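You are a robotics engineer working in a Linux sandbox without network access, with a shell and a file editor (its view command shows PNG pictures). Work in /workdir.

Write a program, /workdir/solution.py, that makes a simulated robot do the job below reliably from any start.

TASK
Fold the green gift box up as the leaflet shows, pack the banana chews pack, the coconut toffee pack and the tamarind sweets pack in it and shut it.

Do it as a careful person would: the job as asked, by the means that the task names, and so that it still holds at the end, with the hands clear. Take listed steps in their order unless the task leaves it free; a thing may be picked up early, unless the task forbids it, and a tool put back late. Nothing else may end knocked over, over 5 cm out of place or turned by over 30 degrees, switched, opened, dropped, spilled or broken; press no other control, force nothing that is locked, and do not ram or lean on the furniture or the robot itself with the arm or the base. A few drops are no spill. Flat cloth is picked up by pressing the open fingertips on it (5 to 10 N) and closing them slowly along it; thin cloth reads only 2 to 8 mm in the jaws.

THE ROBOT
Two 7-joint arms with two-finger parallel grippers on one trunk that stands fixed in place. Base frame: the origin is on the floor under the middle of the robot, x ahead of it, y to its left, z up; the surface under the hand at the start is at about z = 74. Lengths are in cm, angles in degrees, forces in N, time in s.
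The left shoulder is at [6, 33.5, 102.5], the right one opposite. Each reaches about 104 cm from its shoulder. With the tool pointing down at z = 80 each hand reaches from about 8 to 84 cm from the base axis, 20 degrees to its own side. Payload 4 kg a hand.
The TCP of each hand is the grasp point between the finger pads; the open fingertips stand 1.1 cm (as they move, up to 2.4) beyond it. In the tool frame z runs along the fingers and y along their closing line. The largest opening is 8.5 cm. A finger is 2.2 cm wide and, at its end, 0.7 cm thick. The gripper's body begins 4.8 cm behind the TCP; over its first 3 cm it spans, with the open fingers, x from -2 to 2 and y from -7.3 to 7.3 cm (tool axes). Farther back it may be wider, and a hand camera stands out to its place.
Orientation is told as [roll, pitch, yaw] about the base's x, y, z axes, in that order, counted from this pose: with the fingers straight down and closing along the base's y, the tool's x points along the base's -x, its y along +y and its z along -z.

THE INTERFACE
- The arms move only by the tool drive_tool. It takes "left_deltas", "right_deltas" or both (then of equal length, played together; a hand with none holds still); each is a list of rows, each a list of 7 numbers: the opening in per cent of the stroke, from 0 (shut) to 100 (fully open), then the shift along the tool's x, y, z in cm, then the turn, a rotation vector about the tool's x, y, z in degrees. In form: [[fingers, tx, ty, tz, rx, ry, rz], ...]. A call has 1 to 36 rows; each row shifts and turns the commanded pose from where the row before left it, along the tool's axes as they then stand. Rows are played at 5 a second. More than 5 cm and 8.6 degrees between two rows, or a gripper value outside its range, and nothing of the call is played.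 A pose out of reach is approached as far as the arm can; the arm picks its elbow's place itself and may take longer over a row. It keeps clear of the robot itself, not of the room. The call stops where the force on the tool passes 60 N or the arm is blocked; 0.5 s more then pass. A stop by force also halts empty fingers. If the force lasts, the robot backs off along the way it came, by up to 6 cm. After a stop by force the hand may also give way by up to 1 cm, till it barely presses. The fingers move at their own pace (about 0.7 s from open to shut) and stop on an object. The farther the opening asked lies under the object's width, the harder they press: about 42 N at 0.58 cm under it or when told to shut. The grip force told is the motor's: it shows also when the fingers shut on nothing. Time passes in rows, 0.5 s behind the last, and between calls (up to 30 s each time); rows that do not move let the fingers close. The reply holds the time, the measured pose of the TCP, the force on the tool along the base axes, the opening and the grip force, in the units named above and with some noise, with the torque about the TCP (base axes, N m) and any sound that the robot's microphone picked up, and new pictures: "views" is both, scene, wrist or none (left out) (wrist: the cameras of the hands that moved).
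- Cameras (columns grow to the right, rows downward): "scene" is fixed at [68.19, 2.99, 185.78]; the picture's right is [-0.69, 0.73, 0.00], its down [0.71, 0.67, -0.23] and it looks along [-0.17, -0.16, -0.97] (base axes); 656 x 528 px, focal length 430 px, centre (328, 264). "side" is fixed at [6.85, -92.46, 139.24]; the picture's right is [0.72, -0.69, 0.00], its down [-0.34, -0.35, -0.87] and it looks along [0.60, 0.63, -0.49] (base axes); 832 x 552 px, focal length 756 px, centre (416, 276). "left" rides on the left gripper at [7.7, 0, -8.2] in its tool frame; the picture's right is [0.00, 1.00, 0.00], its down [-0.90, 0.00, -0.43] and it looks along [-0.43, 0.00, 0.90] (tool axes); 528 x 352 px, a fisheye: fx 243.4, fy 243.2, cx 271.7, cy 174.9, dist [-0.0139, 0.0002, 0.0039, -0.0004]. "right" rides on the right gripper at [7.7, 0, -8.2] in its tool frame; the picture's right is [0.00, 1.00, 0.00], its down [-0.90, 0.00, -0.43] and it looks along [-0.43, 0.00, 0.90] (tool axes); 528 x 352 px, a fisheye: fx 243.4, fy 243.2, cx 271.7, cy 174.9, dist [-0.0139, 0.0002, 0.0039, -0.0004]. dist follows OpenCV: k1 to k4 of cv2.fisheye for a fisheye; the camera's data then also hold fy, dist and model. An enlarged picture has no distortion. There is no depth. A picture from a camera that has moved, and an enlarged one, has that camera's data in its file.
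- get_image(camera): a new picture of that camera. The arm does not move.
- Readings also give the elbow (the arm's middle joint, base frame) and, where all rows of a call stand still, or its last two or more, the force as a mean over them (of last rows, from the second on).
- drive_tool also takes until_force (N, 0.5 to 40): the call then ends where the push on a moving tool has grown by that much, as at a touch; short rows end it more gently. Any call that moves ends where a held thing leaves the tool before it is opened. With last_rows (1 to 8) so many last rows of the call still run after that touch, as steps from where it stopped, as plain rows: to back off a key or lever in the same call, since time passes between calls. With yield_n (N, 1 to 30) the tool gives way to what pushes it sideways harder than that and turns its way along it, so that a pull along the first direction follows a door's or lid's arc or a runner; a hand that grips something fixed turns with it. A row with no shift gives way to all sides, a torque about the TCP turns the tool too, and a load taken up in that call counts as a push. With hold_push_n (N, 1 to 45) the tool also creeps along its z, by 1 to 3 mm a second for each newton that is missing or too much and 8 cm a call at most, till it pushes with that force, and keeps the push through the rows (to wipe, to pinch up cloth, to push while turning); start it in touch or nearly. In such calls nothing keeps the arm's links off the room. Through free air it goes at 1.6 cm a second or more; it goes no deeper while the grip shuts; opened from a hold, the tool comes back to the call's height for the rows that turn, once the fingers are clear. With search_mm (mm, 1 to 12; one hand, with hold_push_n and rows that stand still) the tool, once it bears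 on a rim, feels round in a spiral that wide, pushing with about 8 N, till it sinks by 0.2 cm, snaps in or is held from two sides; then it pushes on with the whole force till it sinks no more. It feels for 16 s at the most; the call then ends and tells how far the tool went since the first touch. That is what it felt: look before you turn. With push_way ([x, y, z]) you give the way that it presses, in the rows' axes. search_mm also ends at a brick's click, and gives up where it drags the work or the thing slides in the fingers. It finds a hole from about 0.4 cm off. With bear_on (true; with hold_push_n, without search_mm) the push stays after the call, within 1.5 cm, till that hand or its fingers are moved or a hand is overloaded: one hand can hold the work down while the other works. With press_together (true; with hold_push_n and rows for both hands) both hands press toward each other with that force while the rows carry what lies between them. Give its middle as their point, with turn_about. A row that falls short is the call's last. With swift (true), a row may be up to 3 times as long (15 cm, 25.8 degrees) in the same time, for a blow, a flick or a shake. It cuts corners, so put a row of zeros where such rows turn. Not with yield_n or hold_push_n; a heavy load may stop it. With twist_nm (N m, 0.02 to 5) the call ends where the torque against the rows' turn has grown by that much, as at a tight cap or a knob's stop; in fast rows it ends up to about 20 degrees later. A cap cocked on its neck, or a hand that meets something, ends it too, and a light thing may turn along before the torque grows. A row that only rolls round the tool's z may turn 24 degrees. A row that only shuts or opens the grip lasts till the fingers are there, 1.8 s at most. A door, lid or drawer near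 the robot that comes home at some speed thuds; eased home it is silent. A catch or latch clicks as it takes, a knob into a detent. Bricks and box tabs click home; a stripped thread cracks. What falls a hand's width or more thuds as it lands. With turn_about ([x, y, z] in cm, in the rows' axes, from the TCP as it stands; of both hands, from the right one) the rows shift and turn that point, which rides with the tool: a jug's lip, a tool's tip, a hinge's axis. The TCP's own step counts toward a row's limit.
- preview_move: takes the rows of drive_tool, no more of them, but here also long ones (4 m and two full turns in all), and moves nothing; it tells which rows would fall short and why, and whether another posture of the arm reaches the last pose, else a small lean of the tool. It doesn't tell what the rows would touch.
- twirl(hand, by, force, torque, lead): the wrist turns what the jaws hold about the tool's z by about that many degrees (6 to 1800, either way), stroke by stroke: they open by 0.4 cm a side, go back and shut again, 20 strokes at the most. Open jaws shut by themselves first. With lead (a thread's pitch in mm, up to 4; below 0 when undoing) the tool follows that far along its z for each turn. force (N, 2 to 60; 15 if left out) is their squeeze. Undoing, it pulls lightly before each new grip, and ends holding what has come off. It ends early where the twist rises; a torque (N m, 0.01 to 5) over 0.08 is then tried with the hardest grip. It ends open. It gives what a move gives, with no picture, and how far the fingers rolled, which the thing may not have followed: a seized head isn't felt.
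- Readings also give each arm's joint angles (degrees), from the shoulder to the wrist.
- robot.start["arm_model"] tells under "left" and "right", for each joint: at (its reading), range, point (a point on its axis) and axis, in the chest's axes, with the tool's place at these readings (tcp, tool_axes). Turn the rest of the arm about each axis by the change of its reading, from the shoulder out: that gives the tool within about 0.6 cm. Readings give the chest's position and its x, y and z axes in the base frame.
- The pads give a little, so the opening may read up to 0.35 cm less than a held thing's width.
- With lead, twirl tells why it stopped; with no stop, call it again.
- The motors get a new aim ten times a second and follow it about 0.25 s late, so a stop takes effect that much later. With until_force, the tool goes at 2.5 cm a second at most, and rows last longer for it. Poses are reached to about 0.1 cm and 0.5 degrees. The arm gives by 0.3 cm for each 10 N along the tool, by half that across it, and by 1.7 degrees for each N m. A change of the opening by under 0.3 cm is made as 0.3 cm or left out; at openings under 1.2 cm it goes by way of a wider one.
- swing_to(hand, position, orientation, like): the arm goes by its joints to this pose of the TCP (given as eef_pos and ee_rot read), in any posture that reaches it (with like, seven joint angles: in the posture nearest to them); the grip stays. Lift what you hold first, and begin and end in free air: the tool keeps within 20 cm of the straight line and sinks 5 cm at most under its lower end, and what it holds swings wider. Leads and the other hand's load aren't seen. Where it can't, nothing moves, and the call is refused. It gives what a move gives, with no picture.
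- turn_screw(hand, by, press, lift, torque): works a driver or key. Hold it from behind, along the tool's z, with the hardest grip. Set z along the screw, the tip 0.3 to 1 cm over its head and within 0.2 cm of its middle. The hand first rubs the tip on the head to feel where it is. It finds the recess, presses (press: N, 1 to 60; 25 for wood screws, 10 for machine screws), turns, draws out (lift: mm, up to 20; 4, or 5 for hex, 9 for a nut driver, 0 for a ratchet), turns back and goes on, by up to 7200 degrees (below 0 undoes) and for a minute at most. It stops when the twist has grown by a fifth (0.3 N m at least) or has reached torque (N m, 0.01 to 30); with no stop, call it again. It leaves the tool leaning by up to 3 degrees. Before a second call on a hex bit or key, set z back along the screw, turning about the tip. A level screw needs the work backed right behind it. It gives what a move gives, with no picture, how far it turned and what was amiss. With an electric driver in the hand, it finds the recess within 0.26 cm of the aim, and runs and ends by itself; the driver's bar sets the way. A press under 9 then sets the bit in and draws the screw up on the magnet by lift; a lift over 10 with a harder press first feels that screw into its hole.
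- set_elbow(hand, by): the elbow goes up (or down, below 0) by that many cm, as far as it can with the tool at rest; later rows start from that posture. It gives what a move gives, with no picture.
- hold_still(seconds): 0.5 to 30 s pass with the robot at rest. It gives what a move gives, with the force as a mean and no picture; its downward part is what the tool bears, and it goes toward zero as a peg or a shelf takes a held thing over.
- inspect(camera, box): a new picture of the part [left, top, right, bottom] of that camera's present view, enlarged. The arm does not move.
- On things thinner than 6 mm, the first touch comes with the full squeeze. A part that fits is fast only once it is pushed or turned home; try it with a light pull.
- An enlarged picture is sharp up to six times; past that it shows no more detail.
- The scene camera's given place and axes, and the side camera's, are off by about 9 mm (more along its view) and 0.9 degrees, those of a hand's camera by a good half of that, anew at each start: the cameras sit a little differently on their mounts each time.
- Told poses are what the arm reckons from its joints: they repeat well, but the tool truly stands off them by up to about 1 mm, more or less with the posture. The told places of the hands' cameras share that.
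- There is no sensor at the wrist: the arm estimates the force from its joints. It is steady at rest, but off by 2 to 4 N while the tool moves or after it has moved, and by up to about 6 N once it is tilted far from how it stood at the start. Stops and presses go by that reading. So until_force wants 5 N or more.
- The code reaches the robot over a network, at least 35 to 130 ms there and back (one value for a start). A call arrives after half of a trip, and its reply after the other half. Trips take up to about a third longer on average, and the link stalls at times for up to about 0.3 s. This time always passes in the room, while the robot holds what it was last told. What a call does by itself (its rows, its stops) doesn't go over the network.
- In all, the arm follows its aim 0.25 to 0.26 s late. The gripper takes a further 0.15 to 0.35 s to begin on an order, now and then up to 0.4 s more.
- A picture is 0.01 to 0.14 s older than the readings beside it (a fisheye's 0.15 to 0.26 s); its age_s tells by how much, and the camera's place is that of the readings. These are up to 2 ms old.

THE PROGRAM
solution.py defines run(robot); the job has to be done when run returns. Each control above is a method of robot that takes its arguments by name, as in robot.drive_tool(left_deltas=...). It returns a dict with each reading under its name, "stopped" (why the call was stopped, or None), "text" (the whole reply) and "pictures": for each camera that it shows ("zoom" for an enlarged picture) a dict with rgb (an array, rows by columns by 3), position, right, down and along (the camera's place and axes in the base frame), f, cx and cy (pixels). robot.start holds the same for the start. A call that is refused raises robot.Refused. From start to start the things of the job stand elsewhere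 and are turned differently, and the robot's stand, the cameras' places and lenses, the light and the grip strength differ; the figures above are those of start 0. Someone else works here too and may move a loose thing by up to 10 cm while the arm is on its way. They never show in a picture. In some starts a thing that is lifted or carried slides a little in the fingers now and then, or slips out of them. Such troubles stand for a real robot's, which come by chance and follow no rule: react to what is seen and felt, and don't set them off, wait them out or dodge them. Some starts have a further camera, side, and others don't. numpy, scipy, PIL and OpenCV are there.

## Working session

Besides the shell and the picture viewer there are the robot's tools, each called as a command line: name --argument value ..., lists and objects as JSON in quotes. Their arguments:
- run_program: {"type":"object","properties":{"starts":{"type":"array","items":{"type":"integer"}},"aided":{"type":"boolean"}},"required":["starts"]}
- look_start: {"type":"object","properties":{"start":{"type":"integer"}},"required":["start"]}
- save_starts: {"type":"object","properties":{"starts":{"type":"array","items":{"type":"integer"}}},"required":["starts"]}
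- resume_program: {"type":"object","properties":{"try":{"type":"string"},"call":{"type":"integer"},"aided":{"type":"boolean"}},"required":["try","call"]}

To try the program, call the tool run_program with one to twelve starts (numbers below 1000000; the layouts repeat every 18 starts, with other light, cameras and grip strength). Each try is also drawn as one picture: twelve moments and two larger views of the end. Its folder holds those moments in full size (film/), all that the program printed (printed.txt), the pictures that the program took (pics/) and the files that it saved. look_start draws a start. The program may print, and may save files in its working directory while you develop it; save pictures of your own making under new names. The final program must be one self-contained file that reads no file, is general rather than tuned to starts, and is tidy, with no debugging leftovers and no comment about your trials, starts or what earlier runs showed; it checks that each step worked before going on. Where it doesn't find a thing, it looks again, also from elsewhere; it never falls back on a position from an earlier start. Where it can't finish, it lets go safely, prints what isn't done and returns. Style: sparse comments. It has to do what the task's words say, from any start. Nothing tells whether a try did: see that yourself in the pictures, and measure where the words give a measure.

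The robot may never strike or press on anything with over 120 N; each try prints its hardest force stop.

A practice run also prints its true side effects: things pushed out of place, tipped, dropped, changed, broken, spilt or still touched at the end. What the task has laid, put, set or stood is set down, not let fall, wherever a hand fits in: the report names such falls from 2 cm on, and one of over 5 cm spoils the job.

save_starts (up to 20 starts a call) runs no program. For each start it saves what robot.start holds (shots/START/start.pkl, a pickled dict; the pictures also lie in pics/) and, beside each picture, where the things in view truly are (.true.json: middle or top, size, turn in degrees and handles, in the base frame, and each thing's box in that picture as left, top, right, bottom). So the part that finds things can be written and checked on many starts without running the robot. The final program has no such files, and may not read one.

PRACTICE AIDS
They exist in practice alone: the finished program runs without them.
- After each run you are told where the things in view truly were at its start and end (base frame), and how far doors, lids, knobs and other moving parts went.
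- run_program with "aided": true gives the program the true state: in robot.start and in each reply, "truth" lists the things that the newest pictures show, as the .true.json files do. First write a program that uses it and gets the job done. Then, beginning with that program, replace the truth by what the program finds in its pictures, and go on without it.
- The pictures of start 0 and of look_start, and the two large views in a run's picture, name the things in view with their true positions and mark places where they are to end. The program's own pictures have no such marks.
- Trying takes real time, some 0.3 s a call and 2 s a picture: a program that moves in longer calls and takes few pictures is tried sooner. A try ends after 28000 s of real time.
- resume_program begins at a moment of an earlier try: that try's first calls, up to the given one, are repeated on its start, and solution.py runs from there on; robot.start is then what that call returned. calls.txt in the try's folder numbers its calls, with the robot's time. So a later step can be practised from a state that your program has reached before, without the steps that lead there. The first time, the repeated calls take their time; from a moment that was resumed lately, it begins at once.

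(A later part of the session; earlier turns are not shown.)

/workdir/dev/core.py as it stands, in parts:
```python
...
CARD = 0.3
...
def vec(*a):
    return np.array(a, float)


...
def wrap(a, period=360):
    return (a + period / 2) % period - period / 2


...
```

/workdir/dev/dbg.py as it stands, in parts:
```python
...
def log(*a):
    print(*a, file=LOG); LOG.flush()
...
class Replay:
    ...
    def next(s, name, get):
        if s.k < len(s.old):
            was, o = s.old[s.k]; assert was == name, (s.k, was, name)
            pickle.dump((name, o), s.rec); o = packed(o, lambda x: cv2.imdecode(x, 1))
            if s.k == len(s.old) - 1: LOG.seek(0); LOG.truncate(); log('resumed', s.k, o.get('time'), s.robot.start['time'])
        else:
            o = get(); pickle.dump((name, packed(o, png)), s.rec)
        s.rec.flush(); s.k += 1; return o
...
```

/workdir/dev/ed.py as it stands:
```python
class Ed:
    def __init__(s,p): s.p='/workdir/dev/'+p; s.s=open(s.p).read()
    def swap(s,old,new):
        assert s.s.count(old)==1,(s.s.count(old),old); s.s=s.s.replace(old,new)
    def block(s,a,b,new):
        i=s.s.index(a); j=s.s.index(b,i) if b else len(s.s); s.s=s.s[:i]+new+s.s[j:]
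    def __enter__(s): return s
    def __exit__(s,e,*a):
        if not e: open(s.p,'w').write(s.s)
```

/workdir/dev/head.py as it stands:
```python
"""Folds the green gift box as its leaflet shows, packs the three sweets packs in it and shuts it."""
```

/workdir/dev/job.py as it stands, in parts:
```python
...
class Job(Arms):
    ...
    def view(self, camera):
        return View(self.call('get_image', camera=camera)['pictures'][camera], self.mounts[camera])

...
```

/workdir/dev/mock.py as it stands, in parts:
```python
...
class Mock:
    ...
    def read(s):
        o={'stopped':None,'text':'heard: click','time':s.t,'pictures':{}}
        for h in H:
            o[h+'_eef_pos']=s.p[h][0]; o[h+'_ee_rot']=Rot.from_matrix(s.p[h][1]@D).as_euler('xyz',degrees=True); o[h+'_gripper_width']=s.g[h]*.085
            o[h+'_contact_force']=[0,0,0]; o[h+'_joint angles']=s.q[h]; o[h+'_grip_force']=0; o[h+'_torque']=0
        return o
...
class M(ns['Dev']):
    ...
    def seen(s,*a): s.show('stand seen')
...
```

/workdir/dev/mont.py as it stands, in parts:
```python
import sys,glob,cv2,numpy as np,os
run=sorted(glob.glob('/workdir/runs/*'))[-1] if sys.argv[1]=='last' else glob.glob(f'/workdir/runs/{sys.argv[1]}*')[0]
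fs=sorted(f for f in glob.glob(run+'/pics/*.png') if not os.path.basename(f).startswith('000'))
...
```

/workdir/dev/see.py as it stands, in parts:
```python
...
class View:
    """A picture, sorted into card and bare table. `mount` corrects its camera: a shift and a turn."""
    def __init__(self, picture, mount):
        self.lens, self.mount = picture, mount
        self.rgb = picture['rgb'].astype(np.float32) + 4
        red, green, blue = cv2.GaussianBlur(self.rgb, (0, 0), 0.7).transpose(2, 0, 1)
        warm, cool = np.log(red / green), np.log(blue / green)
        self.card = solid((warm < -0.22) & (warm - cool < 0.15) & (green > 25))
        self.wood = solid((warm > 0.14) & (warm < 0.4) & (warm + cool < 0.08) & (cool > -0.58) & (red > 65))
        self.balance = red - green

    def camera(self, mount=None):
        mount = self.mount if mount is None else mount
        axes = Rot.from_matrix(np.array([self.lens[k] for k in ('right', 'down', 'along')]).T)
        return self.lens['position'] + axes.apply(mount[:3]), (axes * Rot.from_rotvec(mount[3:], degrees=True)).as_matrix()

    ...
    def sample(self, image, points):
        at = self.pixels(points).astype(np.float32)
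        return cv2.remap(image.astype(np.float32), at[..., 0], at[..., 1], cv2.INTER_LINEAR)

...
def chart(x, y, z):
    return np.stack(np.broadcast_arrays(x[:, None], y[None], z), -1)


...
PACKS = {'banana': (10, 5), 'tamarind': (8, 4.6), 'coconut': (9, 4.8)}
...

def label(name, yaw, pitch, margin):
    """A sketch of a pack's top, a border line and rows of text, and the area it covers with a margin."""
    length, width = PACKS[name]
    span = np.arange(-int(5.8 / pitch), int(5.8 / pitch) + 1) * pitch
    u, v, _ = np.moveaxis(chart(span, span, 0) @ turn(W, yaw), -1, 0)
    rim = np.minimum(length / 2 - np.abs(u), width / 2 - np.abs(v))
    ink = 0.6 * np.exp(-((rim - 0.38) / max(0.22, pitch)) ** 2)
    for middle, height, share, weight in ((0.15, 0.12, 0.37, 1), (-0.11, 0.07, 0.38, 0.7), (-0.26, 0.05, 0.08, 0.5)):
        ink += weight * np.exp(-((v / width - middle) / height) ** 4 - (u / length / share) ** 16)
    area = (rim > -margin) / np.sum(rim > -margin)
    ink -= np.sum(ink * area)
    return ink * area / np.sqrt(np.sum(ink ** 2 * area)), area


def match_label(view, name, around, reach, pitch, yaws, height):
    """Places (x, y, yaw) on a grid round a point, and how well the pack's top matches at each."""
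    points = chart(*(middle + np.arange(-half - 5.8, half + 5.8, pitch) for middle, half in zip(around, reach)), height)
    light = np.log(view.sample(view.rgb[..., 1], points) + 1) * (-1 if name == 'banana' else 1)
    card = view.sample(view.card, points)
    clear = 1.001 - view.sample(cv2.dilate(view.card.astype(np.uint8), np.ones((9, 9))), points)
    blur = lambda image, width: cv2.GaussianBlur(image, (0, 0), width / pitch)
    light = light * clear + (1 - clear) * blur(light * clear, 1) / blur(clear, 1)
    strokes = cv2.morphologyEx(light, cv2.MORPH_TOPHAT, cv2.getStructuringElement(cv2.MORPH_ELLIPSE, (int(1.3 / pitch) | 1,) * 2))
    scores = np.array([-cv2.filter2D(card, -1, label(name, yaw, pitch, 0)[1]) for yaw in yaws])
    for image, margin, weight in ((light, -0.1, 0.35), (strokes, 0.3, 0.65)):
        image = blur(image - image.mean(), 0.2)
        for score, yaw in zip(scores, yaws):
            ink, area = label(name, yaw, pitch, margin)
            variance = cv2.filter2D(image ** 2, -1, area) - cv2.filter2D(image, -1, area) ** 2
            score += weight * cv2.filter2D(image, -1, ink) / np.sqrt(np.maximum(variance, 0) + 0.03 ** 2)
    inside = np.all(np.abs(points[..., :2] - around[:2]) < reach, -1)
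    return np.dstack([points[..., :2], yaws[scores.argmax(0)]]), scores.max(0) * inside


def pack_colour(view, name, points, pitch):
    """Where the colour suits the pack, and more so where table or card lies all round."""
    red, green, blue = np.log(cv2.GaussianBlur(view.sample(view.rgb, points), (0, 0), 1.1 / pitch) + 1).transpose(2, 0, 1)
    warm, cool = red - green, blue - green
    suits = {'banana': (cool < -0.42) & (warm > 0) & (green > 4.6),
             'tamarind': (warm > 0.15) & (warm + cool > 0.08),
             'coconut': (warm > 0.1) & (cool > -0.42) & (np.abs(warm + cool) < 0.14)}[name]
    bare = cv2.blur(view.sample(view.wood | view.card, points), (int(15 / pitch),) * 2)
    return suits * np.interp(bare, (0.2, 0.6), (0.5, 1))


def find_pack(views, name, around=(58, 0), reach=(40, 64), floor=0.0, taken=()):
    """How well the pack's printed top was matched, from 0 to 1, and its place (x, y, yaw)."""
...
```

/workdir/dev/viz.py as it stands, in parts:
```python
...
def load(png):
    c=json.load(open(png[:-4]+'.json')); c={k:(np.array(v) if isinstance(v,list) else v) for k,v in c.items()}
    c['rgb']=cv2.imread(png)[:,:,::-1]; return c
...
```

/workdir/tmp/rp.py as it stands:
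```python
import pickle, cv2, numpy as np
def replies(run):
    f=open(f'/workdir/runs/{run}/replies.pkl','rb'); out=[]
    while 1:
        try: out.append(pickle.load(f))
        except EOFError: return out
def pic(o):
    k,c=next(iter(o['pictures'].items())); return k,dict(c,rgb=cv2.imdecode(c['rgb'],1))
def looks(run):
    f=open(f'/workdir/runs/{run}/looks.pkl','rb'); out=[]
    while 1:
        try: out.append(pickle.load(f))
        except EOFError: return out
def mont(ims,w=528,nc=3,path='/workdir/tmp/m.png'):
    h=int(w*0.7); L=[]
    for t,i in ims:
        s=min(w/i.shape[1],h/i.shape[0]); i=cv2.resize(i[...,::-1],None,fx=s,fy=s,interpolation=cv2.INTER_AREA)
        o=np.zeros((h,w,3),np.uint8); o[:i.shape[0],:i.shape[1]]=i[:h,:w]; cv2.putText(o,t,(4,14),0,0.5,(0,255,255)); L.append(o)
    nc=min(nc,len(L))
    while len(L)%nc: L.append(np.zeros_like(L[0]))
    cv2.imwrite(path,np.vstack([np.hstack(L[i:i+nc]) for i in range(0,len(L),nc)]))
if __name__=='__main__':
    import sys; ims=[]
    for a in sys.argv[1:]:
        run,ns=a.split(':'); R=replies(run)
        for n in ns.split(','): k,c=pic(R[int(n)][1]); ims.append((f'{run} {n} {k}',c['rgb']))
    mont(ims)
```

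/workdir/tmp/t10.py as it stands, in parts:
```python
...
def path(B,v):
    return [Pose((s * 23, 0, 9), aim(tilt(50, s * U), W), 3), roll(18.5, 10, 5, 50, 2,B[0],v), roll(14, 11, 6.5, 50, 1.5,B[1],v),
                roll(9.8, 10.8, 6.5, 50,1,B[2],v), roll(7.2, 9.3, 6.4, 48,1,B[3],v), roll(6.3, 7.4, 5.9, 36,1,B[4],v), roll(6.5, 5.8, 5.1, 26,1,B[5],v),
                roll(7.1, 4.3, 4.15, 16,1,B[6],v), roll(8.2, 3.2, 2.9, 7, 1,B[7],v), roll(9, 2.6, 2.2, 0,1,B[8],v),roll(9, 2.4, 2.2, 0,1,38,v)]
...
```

View /workdir/tmp/m.png

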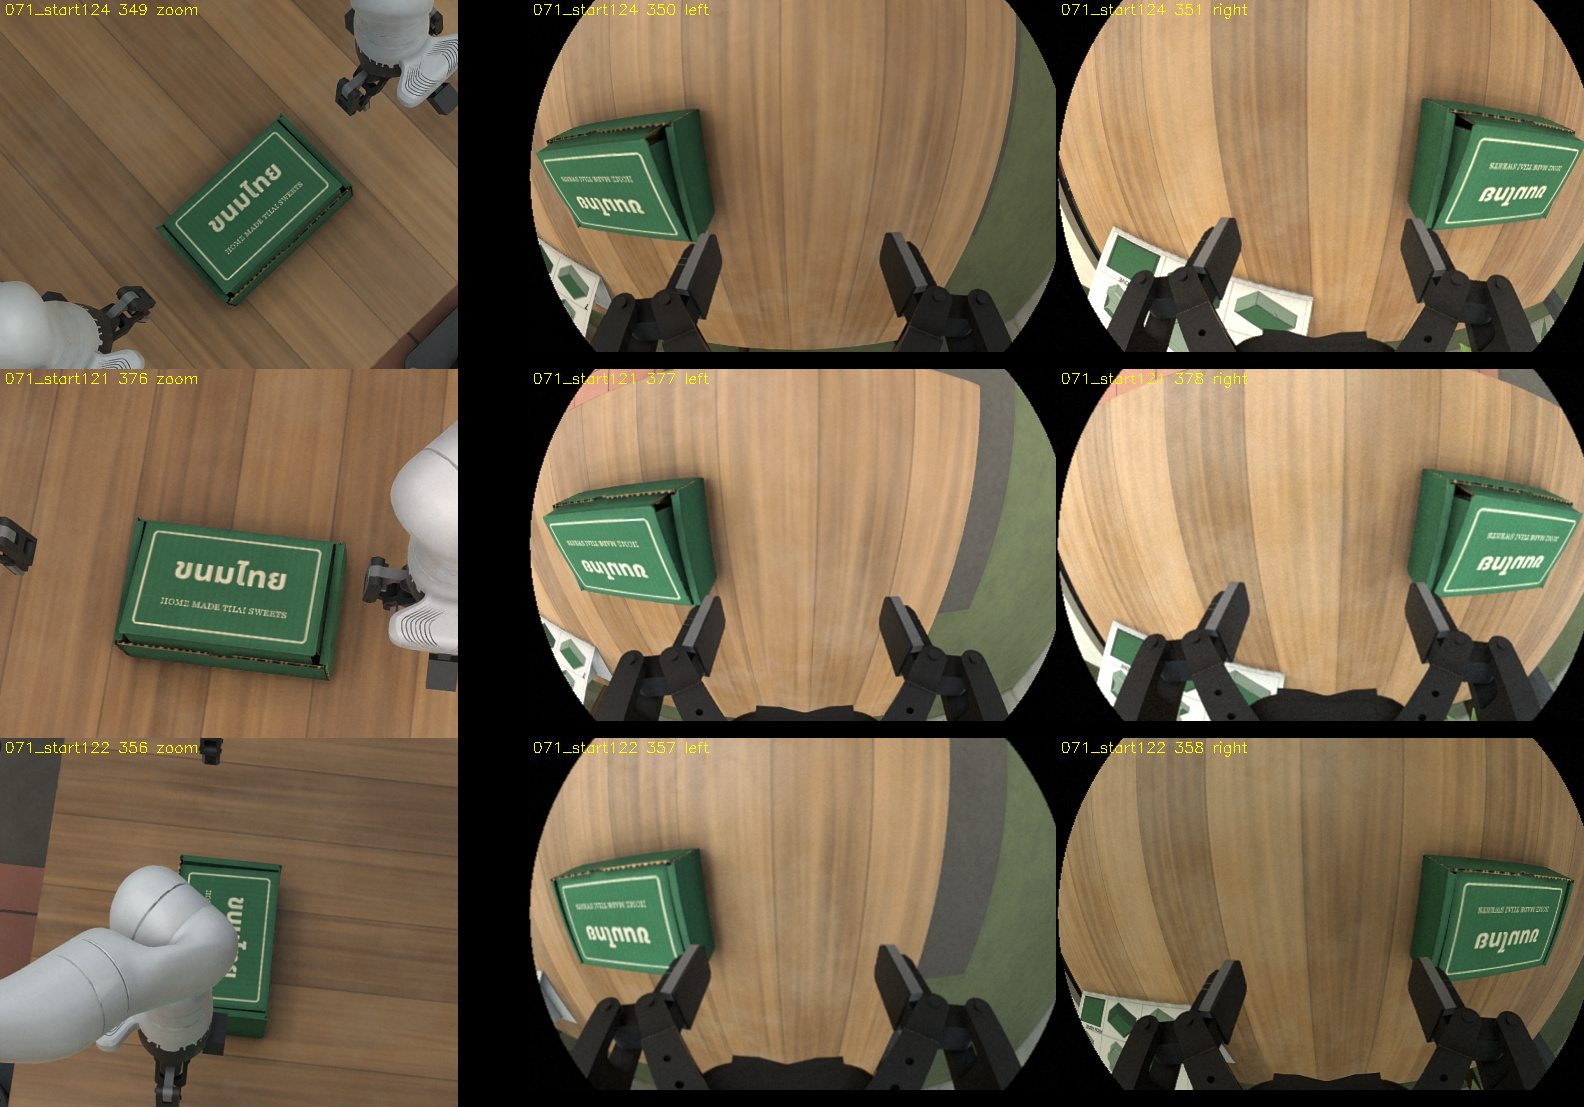

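```bash
cd /workdir; cat > tmp/wings.py <<'E'
import sys; sys.path.insert(0,'tmp')
from rp import *
import glob
for run in sorted(glob.glob(f'/workdir/runs/{sys.argv[1]}_*')):
    run=run.split('/')[-1]; R=replies(run); print('==',run,len(R))
    last={}
    for n,(name,o) in enumerate(R):
        if n<len(R)-32: continue
        row=[]
        for t in o.get('truth',[]):
            nm=t['name'].replace('green gift box ','')
            if 'wing' in nm or nm=='lid':
                v=round(t['now'])
                if last.get(nm)!=v: row.append(f'{nm[0]}{"W" if "wing" in nm else "ID"}{v}')
                last[nm]=v
        if row: print(f' {n}:',*row,end=';')
    print()
E
python3 tmp/wings.py 071
```

```text
== 071_start120 413
 381: lW93 lID-29; 382: rW91; 395: lID4; 396: lID3; 399: lID-6; 405: lID71; 406: lID91;
== 071_start121 387
 355: rW90 lW95; 359: lID3; 363: lID-7; 369: lID64; 370: lID72; 371: lID76 lW96; 372: lID77 lW97; 373: lID76 lW96; 380: lID91;
== 071_start122 359
 327: lW94 rW92; 329: lID-27; 341: lID4; 345: lID-5; 351: lID71; 352: lID91;
== 071_start123 349
 317: rW92 lW94; 319: lID-29; 331: lID5; 335: lID-5; 341: lID72; 342: lID91;
== 071_start124 352
 320: rW92 lW94; 321: lID-28; 333: lID4; 337: lID-6; 343: lID73; 344: lID76 lW95; 347: lW94;
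== 071_start125 58
 26: lW0 lID0;
== 071_start126 422
 390: lW91 lID-27 rW93; 403: lID3; 404: lID4; 407: lID-6; 413: lID71; 415: lID91;
== 071_start127 338
 306: lW93 rW94; 308: lID-28; 320: lID4; 324: lID-6; 330: lID71; 331: lID91;
== 071_start128 384
 352: rW92 lW93; 353: lID-28; 365: lID3; 369: lID-6; 375: lID70; 377: lID91;
== 071_start129 374
 342: lW90 rW94; 344: lID-28; 356: lID4; 360: lID-6; 366: lID72; 367: lID91;
== 071_start130 366
 334: rW93 lW92; 336: lID-27; 348: lID3; 352: lID-6; 358: lID71; 359: lID91;
== 071_start131 351
 319: rW93 lW93; 320: lID-28; 332: lID2; 336: lID-7; 342: lID71; 344: lID91; 345: rW92;
```

```bash
cd /workdir; head -34 runs/071_start125/log.txt | cut -c1-170; python3 tmp/rp.py 071_start125:36,38,39,40,42,46
```

```text
#6 banana 0.70 [38.6 37.6 192.0] err[0.2 -0.8 0.0]
#6 tamarind 0.83 [52.2 -31.8 290.0] err[0.2 -0.6 1.0]
#6 coconut 0.67 [56.0 37.7 187.0] err[0.1 -0.8 0.0]
#6 LOOK t20 [43.0 2.4 -75.9] q0.93 box[-0.7 -0.1 -0.2]
route [43 2 -76] [46 7 -83] [50 11 -90]
#8 coconut 0.79 [56.2 37.8 187.0] err[0.3 -0.7 0.0]
#11 gripped: l[0.1 -0.0 0.8] F[-1 4 1] g4.79 box[-0.7 -0.1 -0.2] 
#14 parked [60. 41.  0.]: l[0.0 0.0 0.8] F[-0 1 2] g4.79 box[-0.7 -0.1 -0.2] 
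#18 coconut 0.78 [59.9 40.3 179.0] err[0.1 -0.7 -1.0]
#20 banana 0.49 [38.4 37.8 192.0] err[0.0 -0.6 0.0]
#23 gripped: l[-0.1 0.1 0.9] F[2 3 1] g5.02 box[-0.7 -0.1 -0.2] 
#26 parked [35. 38.  0.]: l[-0.1 0.0 0.9] F[0 2 1] g5.02 box[-0.7 -0.1 -0.2] 
#30 banana 0.43 [34.3 41.1 181.0] err[-0.8 3.1 1.0]
#32 banana 0.49 [35.4 37.0 179.0] err[0.3 -1.0 -1.0]
#34 banana 0.41 [34.4 41.1 181.0] err[-0.7 3.1 1.0]
#36 banana 0.49 [35.4 37.0 179.0] err[0.3 -1.0 -1.0]
#38 banana 0.44 [35.3 37.2 179.0] err[0.2 -0.8 -1.0]
#40 banana 0.69 [35.3 37.3 179.0] err[0.2 -0.7 -1.0]
#42 banana 0.43 [35.2 37.3 179.0] err[0.1 -0.7 -1.0]
#44 banana 0.49 [35.4 37.0 179.0] err[0.3 -1.0 -1.0]
#46 banana 0.43 [35.5 41.2 180.0] err[0.4 3.2 0.0]
#48 banana 0.53 [35.3 37.3 179.0] err[0.2 -0.7 -1.0]
#50 banana 0.45 [35.4 37.3 179.0] err[0.3 -0.7 -1.0]
#52 banana 0.49 [35.4 37.0 179.0] err[0.3 -1.0 -1.0]
Traceback (most recent call last):
  File "solution.py", line 1387, in run
    try: job.work()
         ~~~~~~~~^^
  File "solution.py", line 1301, in work
    self.lay_out()
    ~~~~~~~~~~~~^^
  File "solution.py", line 964, in lay_out
    self.clear_the_way(table, room)
    ~~~~~~~~~~~~~~~~~~^^^^^^^^^^^^^
```

View /workdir/tmp/m.png

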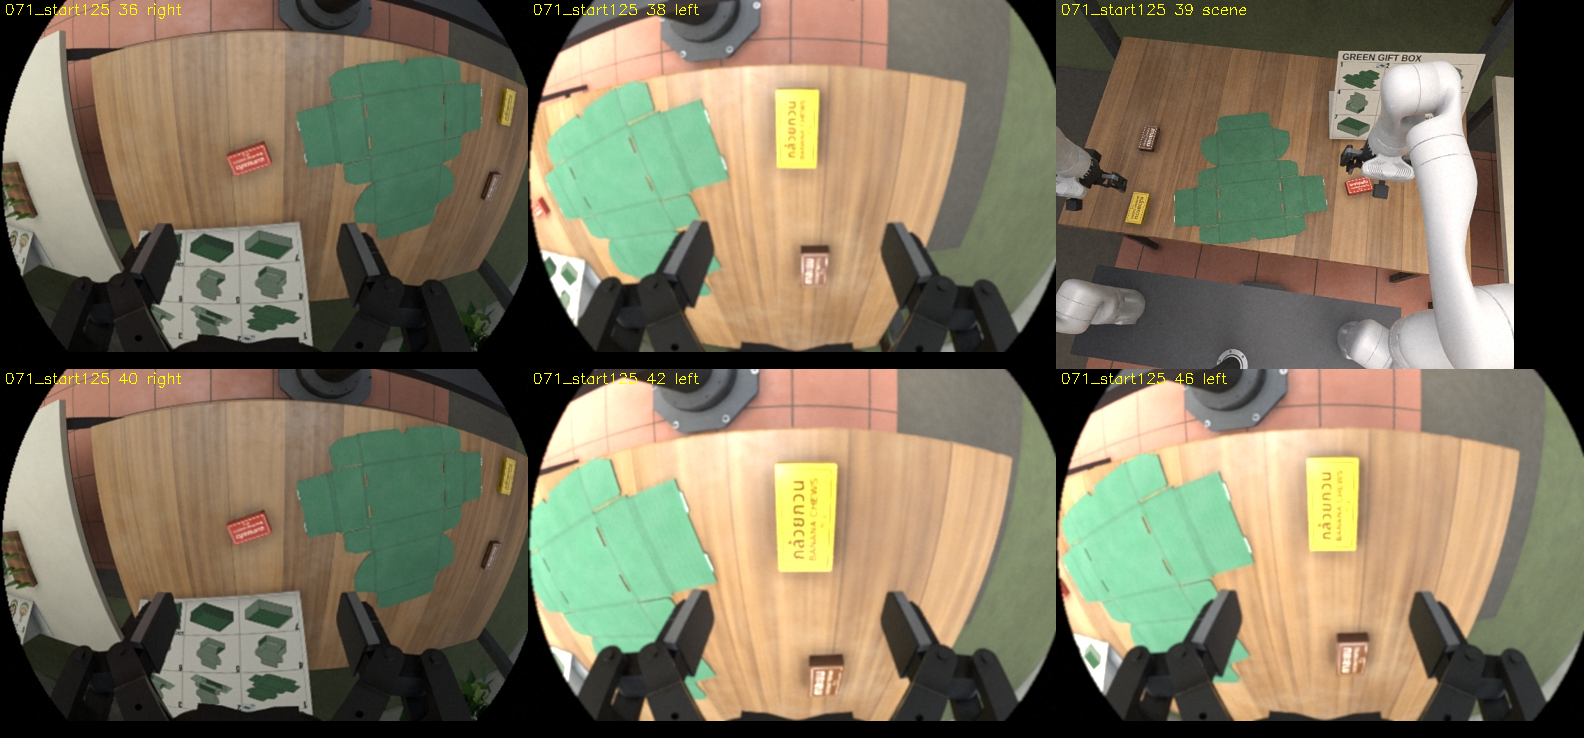

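```bash
cd /workdir; cat > tmp/inbox.py <<'E'
import sys; sys.path.insert(0,'tmp')
from rp import *
import glob
for run in sorted(glob.glob(f'/workdir/runs/{sys.argv[1]}*')):
    run=run.split('/')[-1]; R=replies(run); print('==',run,len(R),end=' ')
    last={}; box=None
    for n,(name,o) in enumerate(R):
        T={t['name']:t for t in o.get('truth',[])}
        box=T.get('green gift box',box)
        if n<200 and 'resum' not in sys.argv: continue
        for nm,t in T.items():
            if 'pack' in nm and not nm.startswith('goal') and box:
                d=np.array(t['centre'])-box['centre']; a=np.radians(box['yaw'])
                u,v=d[0]*np.cos(a)+d[1]*np.sin(a),-d[0]*np.sin(a)+d[1]*np.cos(a)
                if abs(u)<10 and abs(v)<6 and d[2]<2 and (nm not in last or abs(last[nm]-u)>0.12):
                    last[nm]=u; print(f'{n}:{nm[0]}{u:.1f}',end=' ')
    print()
E
python3 tmp/inbox.py 071; ls tmp | tr '\n' ' '; sed -n 296,326p dev/job.py
```

```text
== 071_start120 413 297:b-3.5 299:b-6.2 343:c3.5 345:c6.2 366:t-0.1 367:b-6.5 382:b-6.3 
== 071_start121 387 284:b-3.7 286:b-6.1 307:c3.4 309:c6.0 338:t-0.2 339:b-6.5 
== 071_start122 359 274:b-3.5 276:b-6.0 297:c3.6 299:c6.3 320:t0.0 321:b-6.4 352:b-6.6 
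== 071_start123 349 264:b-3.6 266:b-6.2 287:c3.4 289:c6.1 310:t-0.1 311:b-6.5 311:c6.3 342:b-6.7 
== 071_start124 352 266:b-3.5 268:b-6.1 289:c3.4 291:c6.1 312:t-0.1 313:b-6.7 333:c6.3 
== 071_start125 58 
== 071_start126 422 275:b-3.6 277:b-6.1 305:c3.3 307:b-6.3 307:c2.8 327:c3.4 347:c3.2 351:c3.4 353:c6.1 374:t-0.2 375:b-6.7 390:b-6.2 413:c6.3 
== 071_start127 338 253:b-3.5 255:b-6.1 276:c3.5 278:c6.1 299:t-0.0 300:b-6.4 300:c6.4 331:b-6.6 
== 071_start128 384 298:b-3.7 300:b-6.2 321:c3.4 323:c6.1 344:t-0.1 345:b-6.4 
== 071_start129 374 266:b-3.7 268:b-6.2 289:c3.3 291:c6.0 335:t-0.2 367:b-6.4 
== 071_start130 366 273:b-3.5 275:b-6.0 304:c3.5 306:c6.2 327:t-0.2 
== 071_start131 351 265:b-3.5 267:b-6.0 288:c3.6 290:c6.2 311:t-0.0 312:b-6.5 
cases.pkl close.pkl col.py collect.py e1.py ends.py exp_slip.py f.py g.png g.py ik.py inbox.py job_new.py l.png lay.py leaf.png log.txt looks.pkl m.png mkset.py moves.py o.png o.py o1 o2 pk.py plan.png pts.npy r.py replies.pkl rp.py s1.py s2.py s3.py scenes0.png scenes1.png scenes2.png states.pkl t.py t1.py t10.py t11.py t11_done.pkl t11_undone.pkl t12.py t13.py t2.py t3.py t4.py t5.py t6.py t7.py t8.py t9.py t_side.py top.py tri.py wings.py         self.go(hand, *[pose(at, w, width - 0.5, 1, 0.4 - slid) for w in (over, height)], until_force=10, may_stop=True)
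        self.show('down', hand)  #D
        if self.tip(hand)[2] > height + 1.6:
            raise Failed(f'the {name} pack met something')
        self.release(0.6)
        if u:
            behind = lambda middle, clear: middle - np.sign(u) * (width / 2 + clear)
            self.go(hand, *[pose(behind(at, 1.6), 4, 0)] * 2, pose(behind(at, 1.6), 1.1, 0, 1.5),
                    pose(behind(u, 1.1), 1.1, 0, 0.7), pose(behind(at, 1.6), 1.5, 0))
        self.go(hand, self.here(hand, W * 10))

    def in_box(self, place):
        """A place (x, y, yaw), told from the box."""
        return turn(W, -self.place[2]) @ (place - self.place)

    def lies_well(self, name):
        """Whether a pack is in the box, clear of the lid's flaps and of the room for those to come."""
        u, v, _ = pack_corners(name, self.in_box(self.packs[name])).T
        clear = all(u.max() < slot - 3.1 or u.min() > slot + 3.1 for other, slot in SLOTS.items() if other not in (name, *self.stowed))
        return clear and np.abs(u).max() < 9.1 and -5.7 < v.min() and v.max() < 6.9

    def take_off_wall(self, s, name, u):
        """Feels for a fallen pack that leans on the front wall, inside or outside, and lays it flat on the table."""
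        hand, width = HAND[s], PACKS[name][1]
        for away in (V, -V):
            pose = lambda w, step: Pose(vec(u, -6.65, w) + away * 2.3, aim(tilt(15, away), -V), width + 2, step)
            self.go(hand, pose(13, 3))
            self.go(hand, pose(4, 1.5), until_force=10, may_stop=True)
            self.go(hand, *[self.here(hand, gap=width - 0.5)] * 4, self.here(hand, W * 9, width - 0.5))
            self.show('felt', hand, 1)  #D
            if self.holds(hand, name):
```

```bash
cd /workdir; cat tmp/pk.py | head -50; cat dev/env.py; ls runs | sed 's/_.*//' | uniq -c | awk '$1>=3' | tr '\n' ' '; ls runs/*/replies.pkl | wc -l; du -sh runs; df -h /workdir | tail -1
```

```text
import sys; sys.path.insert(0,'dev')
from viz import *
def truth(k):
    T={}
    for f in glob.glob(f'shots/{k}/pics/*.true.json'):
        j=json.load(open(f)); j=j if isinstance(j,list) else j.get('things',j)
        for t in j: T[t['name']]=t
    return T
rows=[]
for key in ('banana','coconut','tamarind'):
  for ks in (range(0,12),range(12,24),range(24,36)):
    r=[]
    for k in ks:
        t=next(t for n,t in truth(k).items() if key in n and n.endswith('pack'))
        c=load(f'shots/{k}/pics/000_scene.png'); im,m=ortho(c,t['centre'],t['yaw'],(-8,8),(-5.5,5.5),8,76.2); r.append(im[:,:,::-1])
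    rows.append(np.hstack(r))
cv2.imwrite('tmp/m.png',np.vstack(rows))
import sys,time,pickle; sys.path.insert(0,'/workdir/dev')
from viz import *
for f in ('core','see','plan'): exec(compile(open(f'/workdir/dev/{f}.py').read(),f,'exec'))
np.set_printoptions(precision=2,suppress=True,linewidth=200)
     12 047       6 048      12 049      10 050       8 051      10 052      12 071 88
5.8G	runs
/dev/vda        252G  7.7G   74G  10% /
```

```bash
cd /workdir; cat > tmp/pset.py <<'E'
import sys; sys.path.insert(0,'tmp')
from rp import *
import glob
out=[]
for run in sorted(glob.glob('/workdir/runs/0[47][0179]_*/replies.pkl')+glob.glob('/workdir/runs/05[01]_*/replies.pkl')):
    run=run.split('/')[-2]
    if run[:3] not in ('049','050','051','071','047'): continue
    R=replies(run); seen=set(); box=None
    for n,(name,o) in enumerate(R):
        T={t['name']:t for t in o.get('truth',[])}
        box=T.get('green gift box',box)
        if name!='get_image': continue
        k,c=next(iter(o['pictures'].items()))
        for nm,t in T.items():
            if nm.endswith('pack') and not nm.startswith('goal') and t['centre'][2]<76 and not t.get('tilt'):
                d=np.array(t['centre'])-c['position']; dist=np.linalg.norm(d); ang=np.degrees(np.arccos(d@c['along']/dist))
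                inb=bool(box) and n>200 and np.linalg.norm((np.array(t['centre'])-box['centre'])[:2])<9
                kind='scene' if k=='scene' else 'box' if inb and dist<32 and ang<30 else 'near' if dist<27 and ang<15 else 'survey' if n<7 and dist<60 and ang<45 else None
                if kind and (nm,kind) not in seen:
                    seen.add((nm,kind)); out.append(dict(run=run,n=n,kind=kind,name=nm.split()[0],c=c,true=np.array([*t['centre'][:2],t['yaw']])))
pickle.dump(out,open('tmp/pset.pkl','wb'))
import collections; print(collections.Counter((o['kind'],o['name']) for o in out))
E
python3 tmp/pset.py; ls -la tmp/pset.pkl
```

```text
Counter({('scene', 'banana'): 54, ('scene', 'coconut'): 54, ('scene', 'tamarind'): 54, ('survey', 'coconut'): 54, ('survey', 'tamarind'): 54, ('near', 'coconut'): 54, ('near', 'banana'): 53, ('survey', 'banana'): 51, ('near', 'tamarind'): 44, ('box', 'banana'): 33, ('box', 'coconut'): 30, ('box', 'tamarind'): 30})
-rw-r--r-- 1 agent agent 121836671 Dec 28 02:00 tmp/pset.pkl
```

```bash
cd /workdir; cp dev/see.py dev/old/see_071.py; cat > tmp/pev.py <<'E'
import sys; sys.path.insert(0,'dev')
from env import *
if len(sys.argv)>3: exec(open(sys.argv[3]).read())
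S=[o for o in pickle.load(open('tmp/pset.pkl','rb')) if o['name'] in sys.argv[1].split(',')]
rng=np.random.default_rng(0)
for gain in eval(sys.argv[2]):
  for name in sys.argv[1].split(','):
    for kind in ('near','box','survey','scene'):
        M=[]
        for o in [o for o in S if o['kind']==kind and o['name']==name][::-1][:(30 if kind in ('near','box') else 14)]:
            rgb=np.clip(cv2.imdecode(o['c']['rgb'],1)*float(gain),0,255).astype(np.uint8)
            v=View(dict(o['c'],rgb=rgb),np.zeros(6)); t=o['true']
            kw=dict(around=t+vec(*rng.uniform(-1,1,2),0),reach=(14,14)) if kind=='near' else dict(around=t,reach=(6,10),floor=CARD) if kind=='box' else {}
            m,p=find_pack([v],name,**kw)
            e=np.linalg.norm((p-t)[:2]) if m else 99
            M.append((m,e,abs(wrap(p[2]-t[2],180)) if m else 99,o['run'][-6:]))
        A=np.array([m[:3] for m in M])
        print(gain,name,kind,len(A),'match',np.percentile(A[:,0],[0,10,50,100]),'err',np.percentile(A[:,1],[50,90,100]),'yaw',A[:,2].max().round(1),[f'{m[3]}:{m[0]:.2f}/{m[1]:.1f}' for m in M if m[1]>2.6 or m[0]<0.5][:6],flush=True)
E
python3 - <<'E'
import sys; sys.path.insert(0,'dev')
from ed import Ed
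with Ed('see.py') as e:
    e.swap("""        self.balance = red - green
""","""        self.yellow = (cool < -0.75) & (np.abs(warm) < 0.4)
        self.balance = red - green
""")
    e.swap("""    inside = np.all(np.abs(points[..., :2] - around[:2]) < reach, -1)
""","""    if name == 'banana':
        # A bright picture washes out this pack's print, but not its yellow shape.
        yellow = view.sample(view.yellow, points)
        shapes = [label(name, yaw, pitch, 0)[1] - label(name, yaw, pitch, 0.7)[1] for yaw in yaws]
        scores = 0.75 * scores + np.array([cv2.filter2D(yellow, -1, shape) for shape in shapes])
    inside = np.all(np.abs(points[..., :2] - around[:2]) < reach, -1)
""")
E
(OMP_NUM_THREADS=1 python3 tmp/pev.py banana '(1,1.4,0.6)' dev/old/see_071.py > tmp/o1 &
OMP_NUM_THREADS=1 python3 tmp/pev.py banana '(1,1.4,0.6)' > tmp/o2; wait); cat tmp/o1; echo; cat tmp/o2
```

```text
Still running in the background as job /tmp/bash_jobs.1000/10e64b349027 (pid 12573).
```

```bash
cd /workdir; cat tmp/o1; echo; cat tmp/o2; cat /tmp/bash_jobs.1000/10e64b349027/stderr | tail -5
```

```text
1 banana near 30 match [0.56 0.62 0.69 0.76] err [0.44 0.85 0.96] yaw 1.0 []
1 banana box 30 match [0.53 0.57 0.64 0.71] err [0.45 0.85 0.98] yaw 1.0 []
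1 banana survey 14 match [0.45 0.57 0.69 0.75] err [0.47 1.02 3.76] yaw 1.0 ['art125:0.45/3.8']
1 banana scene 14 match [0.   0.47 0.72 0.79] err [ 1.42  2.54 99.  ] yaw 99.0 ['art124:0.00/99.0', 'art121:0.45/2.7', 'tart34:0.50/2.1']
1.4 banana near 30 match [0.44 0.46 0.51 0.72] err [0.88 4.04 4.46] yaw 2.0 ['art131:0.47/4.5', 'art130:0.50/3.9', 'art127:0.48/0.6', 'art126:0.47/3.9', 'art125:0.50/3.8', 'art122:0.50/4.0']
1.4 banana box 30 match [0.47 0.56 0.64 0.71] err [0.44 0.84 0.99] yaw 1.0 ['tart27:0.47/0.4']
1.4 banana survey 14 match [0.   0.39 0.48 0.7 ] err [ 1.3   4.53 99.  ] yaw 99.0 ['art130:0.46/0.3', 'art129:0.46/0.3', 'art127:0.44/4.5', 'art126:0.54/3.8', 'art125:0.00/99.0', 'art123:0.49/4.5']
1.4 banana scene 14 match [0.   0.41 0.7  0.8 ] err [ 1.42  2.48 99.  ] yaw 99.0 ['art124:0.00/99.0', 'art121:0.37/2.7']
0.6 banana near 30 match [0.   0.59 0.68 0.76] err [ 0.46  0.91 99.  ] yaw 99.0 ['art128:0.00/99.0', 'start0:0.00/99.0']
0.6 banana box 30 match [0.   0.   0.   0.68] err [99. 99. 99.] yaw 99.0 ['art131:0.00/99.0', 'art130:0.00/99.0', 'art129:0.00/99.0', 'art128:0.00/99.0', 'art126:0.00/99.0', 'art124:0.00/99.0']
0.6 banana survey 14 match [0.   0.48 0.67 0.75] err [ 0.49  2.97 99.  ] yaw 99.0 ['art128:0.00/99.0', 'art125:0.45/3.8']
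0.6 banana scene 14 match [0.   0.   0.   0.79] err [99. 99. 99.] yaw 99.0 ['art131:0.00/99.0', 'art130:0.00/99.0', 'art129:0.00/99.0', 'art128:0.00/99.0', 'art125:0.00/99.0', 'art124:0.00/99.0']

1 banana near 30 match [0.52 0.58 0.73 0.8 ] err [0.43 0.85 1.  ] yaw 1.0 []
1 banana box 30 match [0.63 0.68 0.72 0.81] err [0.44 0.83 0.98] yaw 1.0 []
1 banana survey 14 match [0.42 0.45 0.72 0.77] err [0.49 0.79 1.19] yaw 1.0 ['art126:0.48/0.1', 'art125:0.43/0.3', 'art120:0.42/0.5']
1 banana scene 14 match [0.   0.43 0.66 0.79] err [ 1.38  2.09 99.  ] yaw 99.0 ['art124:0.00/99.0', 'art121:0.42/2.1', 'tart34:0.43/1.6']
1.4 banana near 30 match [0.   0.34 0.46 0.74] err [ 0.52  3.53 99.  ] yaw 99.0 ['art131:0.49/0.6', 'art130:0.49/0.5', 'art127:0.38/0.7', 'art126:0.41/0.5', 'art125:0.00/99.0', 'art122:0.43/0.8']
1.4 banana box 30 match [0.57 0.65 0.71 0.81] err [0.45 0.84 0.95] yaw 1.0 []
1.4 banana survey 14 match [0.   0.09 0.44 0.76] err [ 0.96 70.61 99.  ] yaw 99.0 ['art127:0.00/99.0', 'art126:0.39/4.4', 'art125:0.00/99.0', 'art123:0.48/1.3', 'art122:0.40/2.1', 'art121:0.31/0.6']
1.4 banana scene 14 match [0.   0.33 0.65 0.78] err [ 1.36  2.08 99.  ] yaw 99.0 ['art127:0.34/2.1', 'art124:0.00/99.0', 'art121:0.32/2.1', 'tart34:0.48/2.0']
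0.6 banana near 30 match [0.   0.52 0.71 0.8 ] err [ 0.49  0.92 99.  ] yaw 99.0 ['art128:0.00/99.0', 'start0:0.00/99.0']
0.6 banana box 30 match [0.   0.   0.   0.78] err [99. 99. 99.] yaw 99.0 ['art131:0.00/99.0', 'art129:0.00/99.0', 'art128:0.00/99.0', 'art126:0.00/99.0', 'art124:0.00/99.0', 'art123:0.00/99.0']
0.6 banana survey 14 match [0.   0.42 0.69 0.77] err [ 0.49  1.09 99.  ] yaw 99.0 ['art128:0.00/99.0', 'art126:0.47/0.1', 'art125:0.43/0.3', 'art120:0.42/0.5']
0.6 banana scene 14 match [0.   0.   0.   0.75] err [99. 99. 99.] yaw 99.0 ['art131:0.00/99.0', 'art130:0.00/99.0', 'art129:0.00/99.0', 'art128:0.00/99.0', 'art125:0.00/99.0', 'art124:0.00/99.0']
```

```bash
cd /workdir; cat > tmp/pcol.py <<'E'
import sys; sys.path.insert(0,'dev')
from env import *
S=pickle.load(open('tmp/pset.pkl','rb'))
for name in PACKS:
  for kind in ('near','box','survey','scene'):
    A=[]
    for o in S:
        if o['name']!=name or o['kind']!=kind: continue
        v=View(dict(o['c'],rgb=cv2.imdecode(o['c']['rgb'],1)),np.zeros(6)); t=o['true']
        pts=chart(t[0]+np.arange(-9,9,.3),t[1]+np.arange(-9,9,.3),76.2)
        r,g,b=np.log(cv2.GaussianBlur(v.sample(v.rgb,pts),(0,0),1.1/.3)+1).transpose(2,0,1)
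        k=30; c=[(r-g)[k,k],(b-g)[k,k],np.exp(g[k,k])]
        w=v.rgb[v.wood]; w=np.median(w,0) if len(w) else np.ones(3)
        A.append([*c,np.log(w[0]/w[1]),np.log(w[2]/w[1]),w[1],c[2]/w[1]])
    A=np.array(A); print(name,kind,len(A),*[f'{n}{np.percentile(a,[0,5,50,95,100]).round(2 if a.max()<9 else 0)}' for n,a in zip(('warm','cool','G','\n      wood warm','cool','G','ratio'),A.T)])
E
python3 tmp/pcol.py
```

```text
banana near 53 warm[0.04 0.08 0.13 0.2  0.21] cool[-1.05 -1.   -0.8  -0.67 -0.53] G[152. 170. 189. 214. 238.] 
      wood warm[0.16 0.19 0.24 0.3  0.31] cool[-0.41 -0.39 -0.34 -0.25 -0.24] G[102. 119. 136. 154. 177.] ratio[1.29 1.32 1.4  1.5  1.54]
banana box 33 warm[0.09 0.13 0.17 0.21 0.24] cool[-1.17 -1.1  -1.01 -0.91 -0.86] G[121. 123. 150. 185. 202.] 
      wood warm[0.16 0.18 0.23 0.28 0.3 ] cool[-0.39 -0.38 -0.34 -0.24 -0.22] G[114. 119. 141. 174. 179.] ratio[0.99 1.   1.04 1.13 1.13]
banana survey 51 warm[0.02 0.07 0.12 0.19 0.21] cool[-1.11 -1.09 -0.86 -0.35 -0.28] G[154. 180. 203. 221. 253.] 
      wood warm[0.16 0.21 0.24 0.3  0.31] cool[-0.41 -0.41 -0.36 -0.29 -0.27] G[105. 121. 141. 164. 192.] ratio[1.29 1.32 1.41 1.66 1.74]
banana scene 54 warm[0.03 0.04 0.18 0.23 0.25] cool[-1.21 -1.14 -0.85 -0.08 -0.08] G[ 75.  93. 154. 179. 192.] 
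      wood warm[0.2  0.21 0.27 0.32 0.32] cool[-0.42 -0.41 -0.36 -0.26 -0.24] G[ 88.  90. 103. 120. 144.] ratio[0.83 0.96 1.47 1.73 1.77]
tamarind near 44 warm[0.26 0.3  0.54 0.63 0.63] cool[-0.25 -0.22 -0.15 -0.05 -0.03] G[ 94. 102. 132. 178. 189.] 
      wood warm[0.18 0.19 0.25 0.31 0.32] cool[-0.42 -0.41 -0.36 -0.27 -0.26] G[109. 111. 138. 164. 177.] ratio[0.81 0.83 0.89 1.35 1.36]
tamarind box 30 warm[0.54 0.55 0.6  0.63 0.66] cool[-0.28 -0.27 -0.22 -0.17 -0.16] G[ 72.  77.  95. 120. 128.] 
      wood warm[0.18 0.19 0.24 0.27 0.29] cool[-0.39 -0.38 -0.33 -0.25 -0.24] G[ 94.  99. 122. 153. 157.] ratio[0.73 0.73 0.78 0.82 0.83]
tamarind survey 54 warm[0.3  0.38 0.54 0.64 0.67] cool[-0.24 -0.24 -0.18 -0.11 -0.11] G[102. 104. 129. 171. 188.] 
      wood warm[0.19 0.21 0.25 0.3  0.33] cool[-0.41 -0.4  -0.36 -0.28 -0.27] G[ 98. 102. 130. 156. 174.] ratio[0.85 0.93 1.   1.24 1.28]
tamarind scene 54 warm[-0.03  0.02  0.43  0.63  0.66] cool[-0.31 -0.27 -0.17 -0.05 -0.  ] G[ 93.  97. 129. 209. 226.] 
      wood warm[0.2  0.21 0.27 0.32 0.32] cool[-0.42 -0.41 -0.36 -0.26 -0.24] G[ 88.  90. 103. 120. 144.] ratio[0.7  1.01 1.21 1.89 2.28]
coconut near 54 warm[0.12 0.18 0.22 0.26 0.28] cool[-1.11 -0.26 -0.2  -0.12 -0.11] G[101. 115. 136. 164. 177.] 
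      wood warm[0.17 0.18 0.24 0.3  0.31] cool[-0.4  -0.4  -0.33 -0.25 -0.23] G[101. 115. 130. 158. 178.] ratio[0.92 0.95 1.03 1.1  1.23]
coconut box 30 warm[0.1  0.16 0.21 0.26 0.28] cool[-0.33 -0.3  -0.25 -0.18 -0.18] G[ 97.  98. 116. 135. 146.] 
      wood warm[0.15 0.18 0.23 0.28 0.29] cool[-0.4  -0.38 -0.33 -0.24 -0.23] G[118. 122. 145. 175. 185.] ratio[0.74 0.76 0.79 0.87 0.87]
coconut survey 54 warm[0.11 0.15 0.21 0.25 0.29] cool[-0.24 -0.24 -0.19 -0.1  -0.1 ] G[107. 118. 146. 174. 206.] 
      wood warm[0.16 0.19 0.24 0.29 0.31] cool[-0.41 -0.41 -0.34 -0.26 -0.26] G[105. 121. 140. 164. 192.] ratio[0.95 0.96 1.05 1.15 1.25]
coconut scene 54 warm[0.02 0.02 0.22 0.28 0.32] cool[-0.34 -0.33 -0.23 -0.06 -0.06] G[ 71.  80. 108. 202. 232.] 
      wood warm[0.2  0.21 0.27 0.32 0.32] cool[-0.42 -0.41 -0.36 -0.26 -0.24] G[ 88.  90. 103. 120. 144.] ratio[0.77 0.79 1.05 1.9  1.93]
```

```bash
cd /workdir; cp dev/old/see_071.py dev/see.py; python3 - <<'E'
import sys; sys.path.insert(0,'dev')
from ed import Ed
with Ed('see.py') as e:
    e.swap("""        self.balance = red - green
""","""        self.balance, self.yellow = red - green, np.clip(-cool, 0.35, 0.8)
""")
    e.swap('''def label(name, yaw, pitch, margin):
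    """A sketch of a pack's top, a border line and rows of text, and the area it covers with a margin."""''',
'''def label(name, yaw, pitch, margin, printed=True):
    """A sketch of a pack's top, plain or with a border line and rows of text, and the area it covers with a margin."""''')
    e.swap("""    area = (rim > -margin) / np.sum(rim > -margin)
    ink -= np.sum(ink * area)
""","""    ink, area = ink if printed else np.clip(rim / pitch, -0.5, 0.5), (rim > -margin) / np.sum(rim > -margin)
    ink -= np.sum(ink * area)
""")
    e.swap("""    for image, margin, weight in ((light, -0.1, 0.35), (strokes, 0.3, 0.65)):
""","""    layers = [(light, -0.1, True, 0.35), (strokes, 0.3, True, 0.65)]
    if name == 'banana':
        # A bright picture washes out this pack's print, but not its yellow shape.
        layers = [(light, -0.1, True, 0.25), (strokes, 0.3, True, 0.45), (view.sample(view.yellow, points), 0.8, False, 0.35)]
    for image, margin, printed, weight in layers:
""")
    e.swap("ink, area = label(name, yaw, pitch, margin)","ink, area = label(name, yaw, pitch, margin, printed)")
    e.swap("(green > 4.6)","(green > 4.4)")
E
(OMP_NUM_THREADS=1 timeout 560 python3 tmp/pev.py banana '(1,0.7)' > tmp/o1 &
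OMP_NUM_THREADS=1 timeout 560 python3 tmp/pev.py banana '(1.2,1.4)' > tmp/o2; wait); cat tmp/o1; echo; cat tmp/o2
```

```text
1 banana near 30 match [0.69 0.71 0.78 0.84] err [0.47 0.85 0.96] yaw 1.0 []
1 banana box 30 match [0.67 0.7  0.75 0.82] err [0.46 0.85 0.98] yaw 1.0 []
1 banana survey 14 match [0.49 0.57 0.76 0.81] err [0.49 0.79 1.13] yaw 1.0 ['art125:0.49/0.3']
1 banana scene 14 match [0.   0.45 0.74 0.84] err [ 1.37  2.04 99.  ] yaw 99.0 ['art124:0.00/99.0', 'art121:0.50/1.9', 'tart34:0.43/1.5']
0.7 banana near 30 match [0.69 0.71 0.78 0.84] err [0.48 0.87 0.98] yaw 1.0 []
0.7 banana box 30 match [0.56 0.65 0.75 0.82] err [0.46 0.82 0.98] yaw 2.0 []
0.7 banana survey 14 match [0.49 0.57 0.76 0.81] err [0.49 0.79 1.13] yaw 1.0 ['art125:0.49/0.3']
0.7 banana scene 14 match [0.   0.45 0.73 0.84] err [ 1.37  2.04 99.  ] yaw 99.0 ['art124:0.00/99.0', 'tart34:0.43/1.5']

1.2 banana near 30 match [0.43 0.61 0.76 0.84] err [0.47 0.85 0.96] yaw 1.0 ['art125:0.43/0.2']
1.2 banana box 30 match [0.67 0.7  0.75 0.82] err [0.44 0.85 0.98] yaw 1.0 []
1.2 banana survey 14 match [0.   0.42 0.72 0.81] err [ 0.5   1.05 99.  ] yaw 99.0 ['art126:0.42/0.1', 'art125:0.00/99.0', 'art120:0.41/0.5']
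1.2 banana scene 14 match [0.   0.45 0.72 0.84] err [ 1.37  2.04 99.  ] yaw 99.0 ['art124:0.00/99.0', 'art121:0.50/1.9', 'tart34:0.43/1.5']
1.4 banana near 30 match [0.   0.46 0.62 0.82] err [ 0.49  0.91 99.  ] yaw 99.0 ['art125:0.00/99.0', 'art121:0.34/0.4', 'tart27:0.44/2.9', 'tart20:0.46/0.3', 'tart17:0.46/0.9']
1.4 banana box 30 match [0.63 0.68 0.74 0.82] err [0.45 0.83 0.98] yaw 1.0 []
1.4 banana survey 14 match [0.   0.32 0.5  0.8 ] err [ 0.86  3.02 99.  ] yaw 99.0 ['art127:0.31/3.2', 'art126:0.37/2.4', 'art125:0.00/99.0', 'art122:0.41/2.0', 'art121:0.43/0.6', 'art120:0.34/2.7']
1.4 banana scene 14 match [0.   0.43 0.71 0.84] err [ 1.37  2.14 99.  ] yaw 99.0 ['art127:0.43/2.2', 'art124:0.00/99.0', 'art121:0.44/1.9', 'tart34:0.43/1.7']
```

```bash
cd /workdir; cat > tmp/pfalse.py <<'E'
import sys; sys.path.insert(0,'dev'); sys.path.insert(0,'tmp')
from env import *
from rp import replies,pic
if sys.argv[1]=='a':
    R=replies('071_start125')
    for n in (20,30,34,38,42,46,50):
        k,c=pic(R[n][1]); print(n,k,find_pack([View(c,np.zeros(6))],'banana',vec(35,38,0),(14,14)))
S=[o for o in pickle.load(open('tmp/pset.pkl','rb')) if o['name']=='banana']
for kind in ('near','survey') if sys.argv[1]=='a' else ('scene',):
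    M=[]
    for o in [o for o in S if o['kind']==kind][::-1][:(20 if sys.argv[1]=='a' else 36)]:
        v=View(dict(o['c'],rgb=cv2.imdecode(o['c']['rgb'],1)),np.zeros(6)); t=o['true']
        M.append(find_pack([v],'banana',taken=[t])[0])
    print(kind,np.sort(M)[::-1][:12])
E
(OMP_NUM_THREADS=1 timeout 560 python3 tmp/pfalse.py a > tmp/o1 &
OMP_NUM_THREADS=1 timeout 560 python3 tmp/pfalse.py b > tmp/o2; wait); cat tmp/o1; echo; cat tmp/o2
```

```text
20 left (np.float32(0.70604885), array([ 38.21,  38.34, 192.  ]))
30 left (np.float32(0.55298615), array([ 35.08,  37.82, 179.  ]))
34 left (np.float32(0.56964195), array([ 35.21,  37.82, 179.  ]))
38 left (np.float32(0.6516812), array([ 35.21,  37.74, 179.  ]))
42 left (np.float32(0.6559371), array([ 35.16,  37.87, 179.  ]))
46 left (np.float32(0.60435545), array([ 35.21,  37.91, 179.  ]))
50 left (np.float32(0.6584998), array([ 35.29,  37.82, 179.  ]))
near [0.79 0.78 0.71 0.71 0.71 0.68 0.67 0.63 0.61 0.57 0.57 0.57]
survey [0.77 0.71 0.67 0.64 0.62 0.6  0.58 0.54 0.52 0.46 0.45 0.38]

scene [0.84 0.81 0.81 0.8  0.78 0.77 0.77 0.77 0.76 0.75 0.75 0.75]
```

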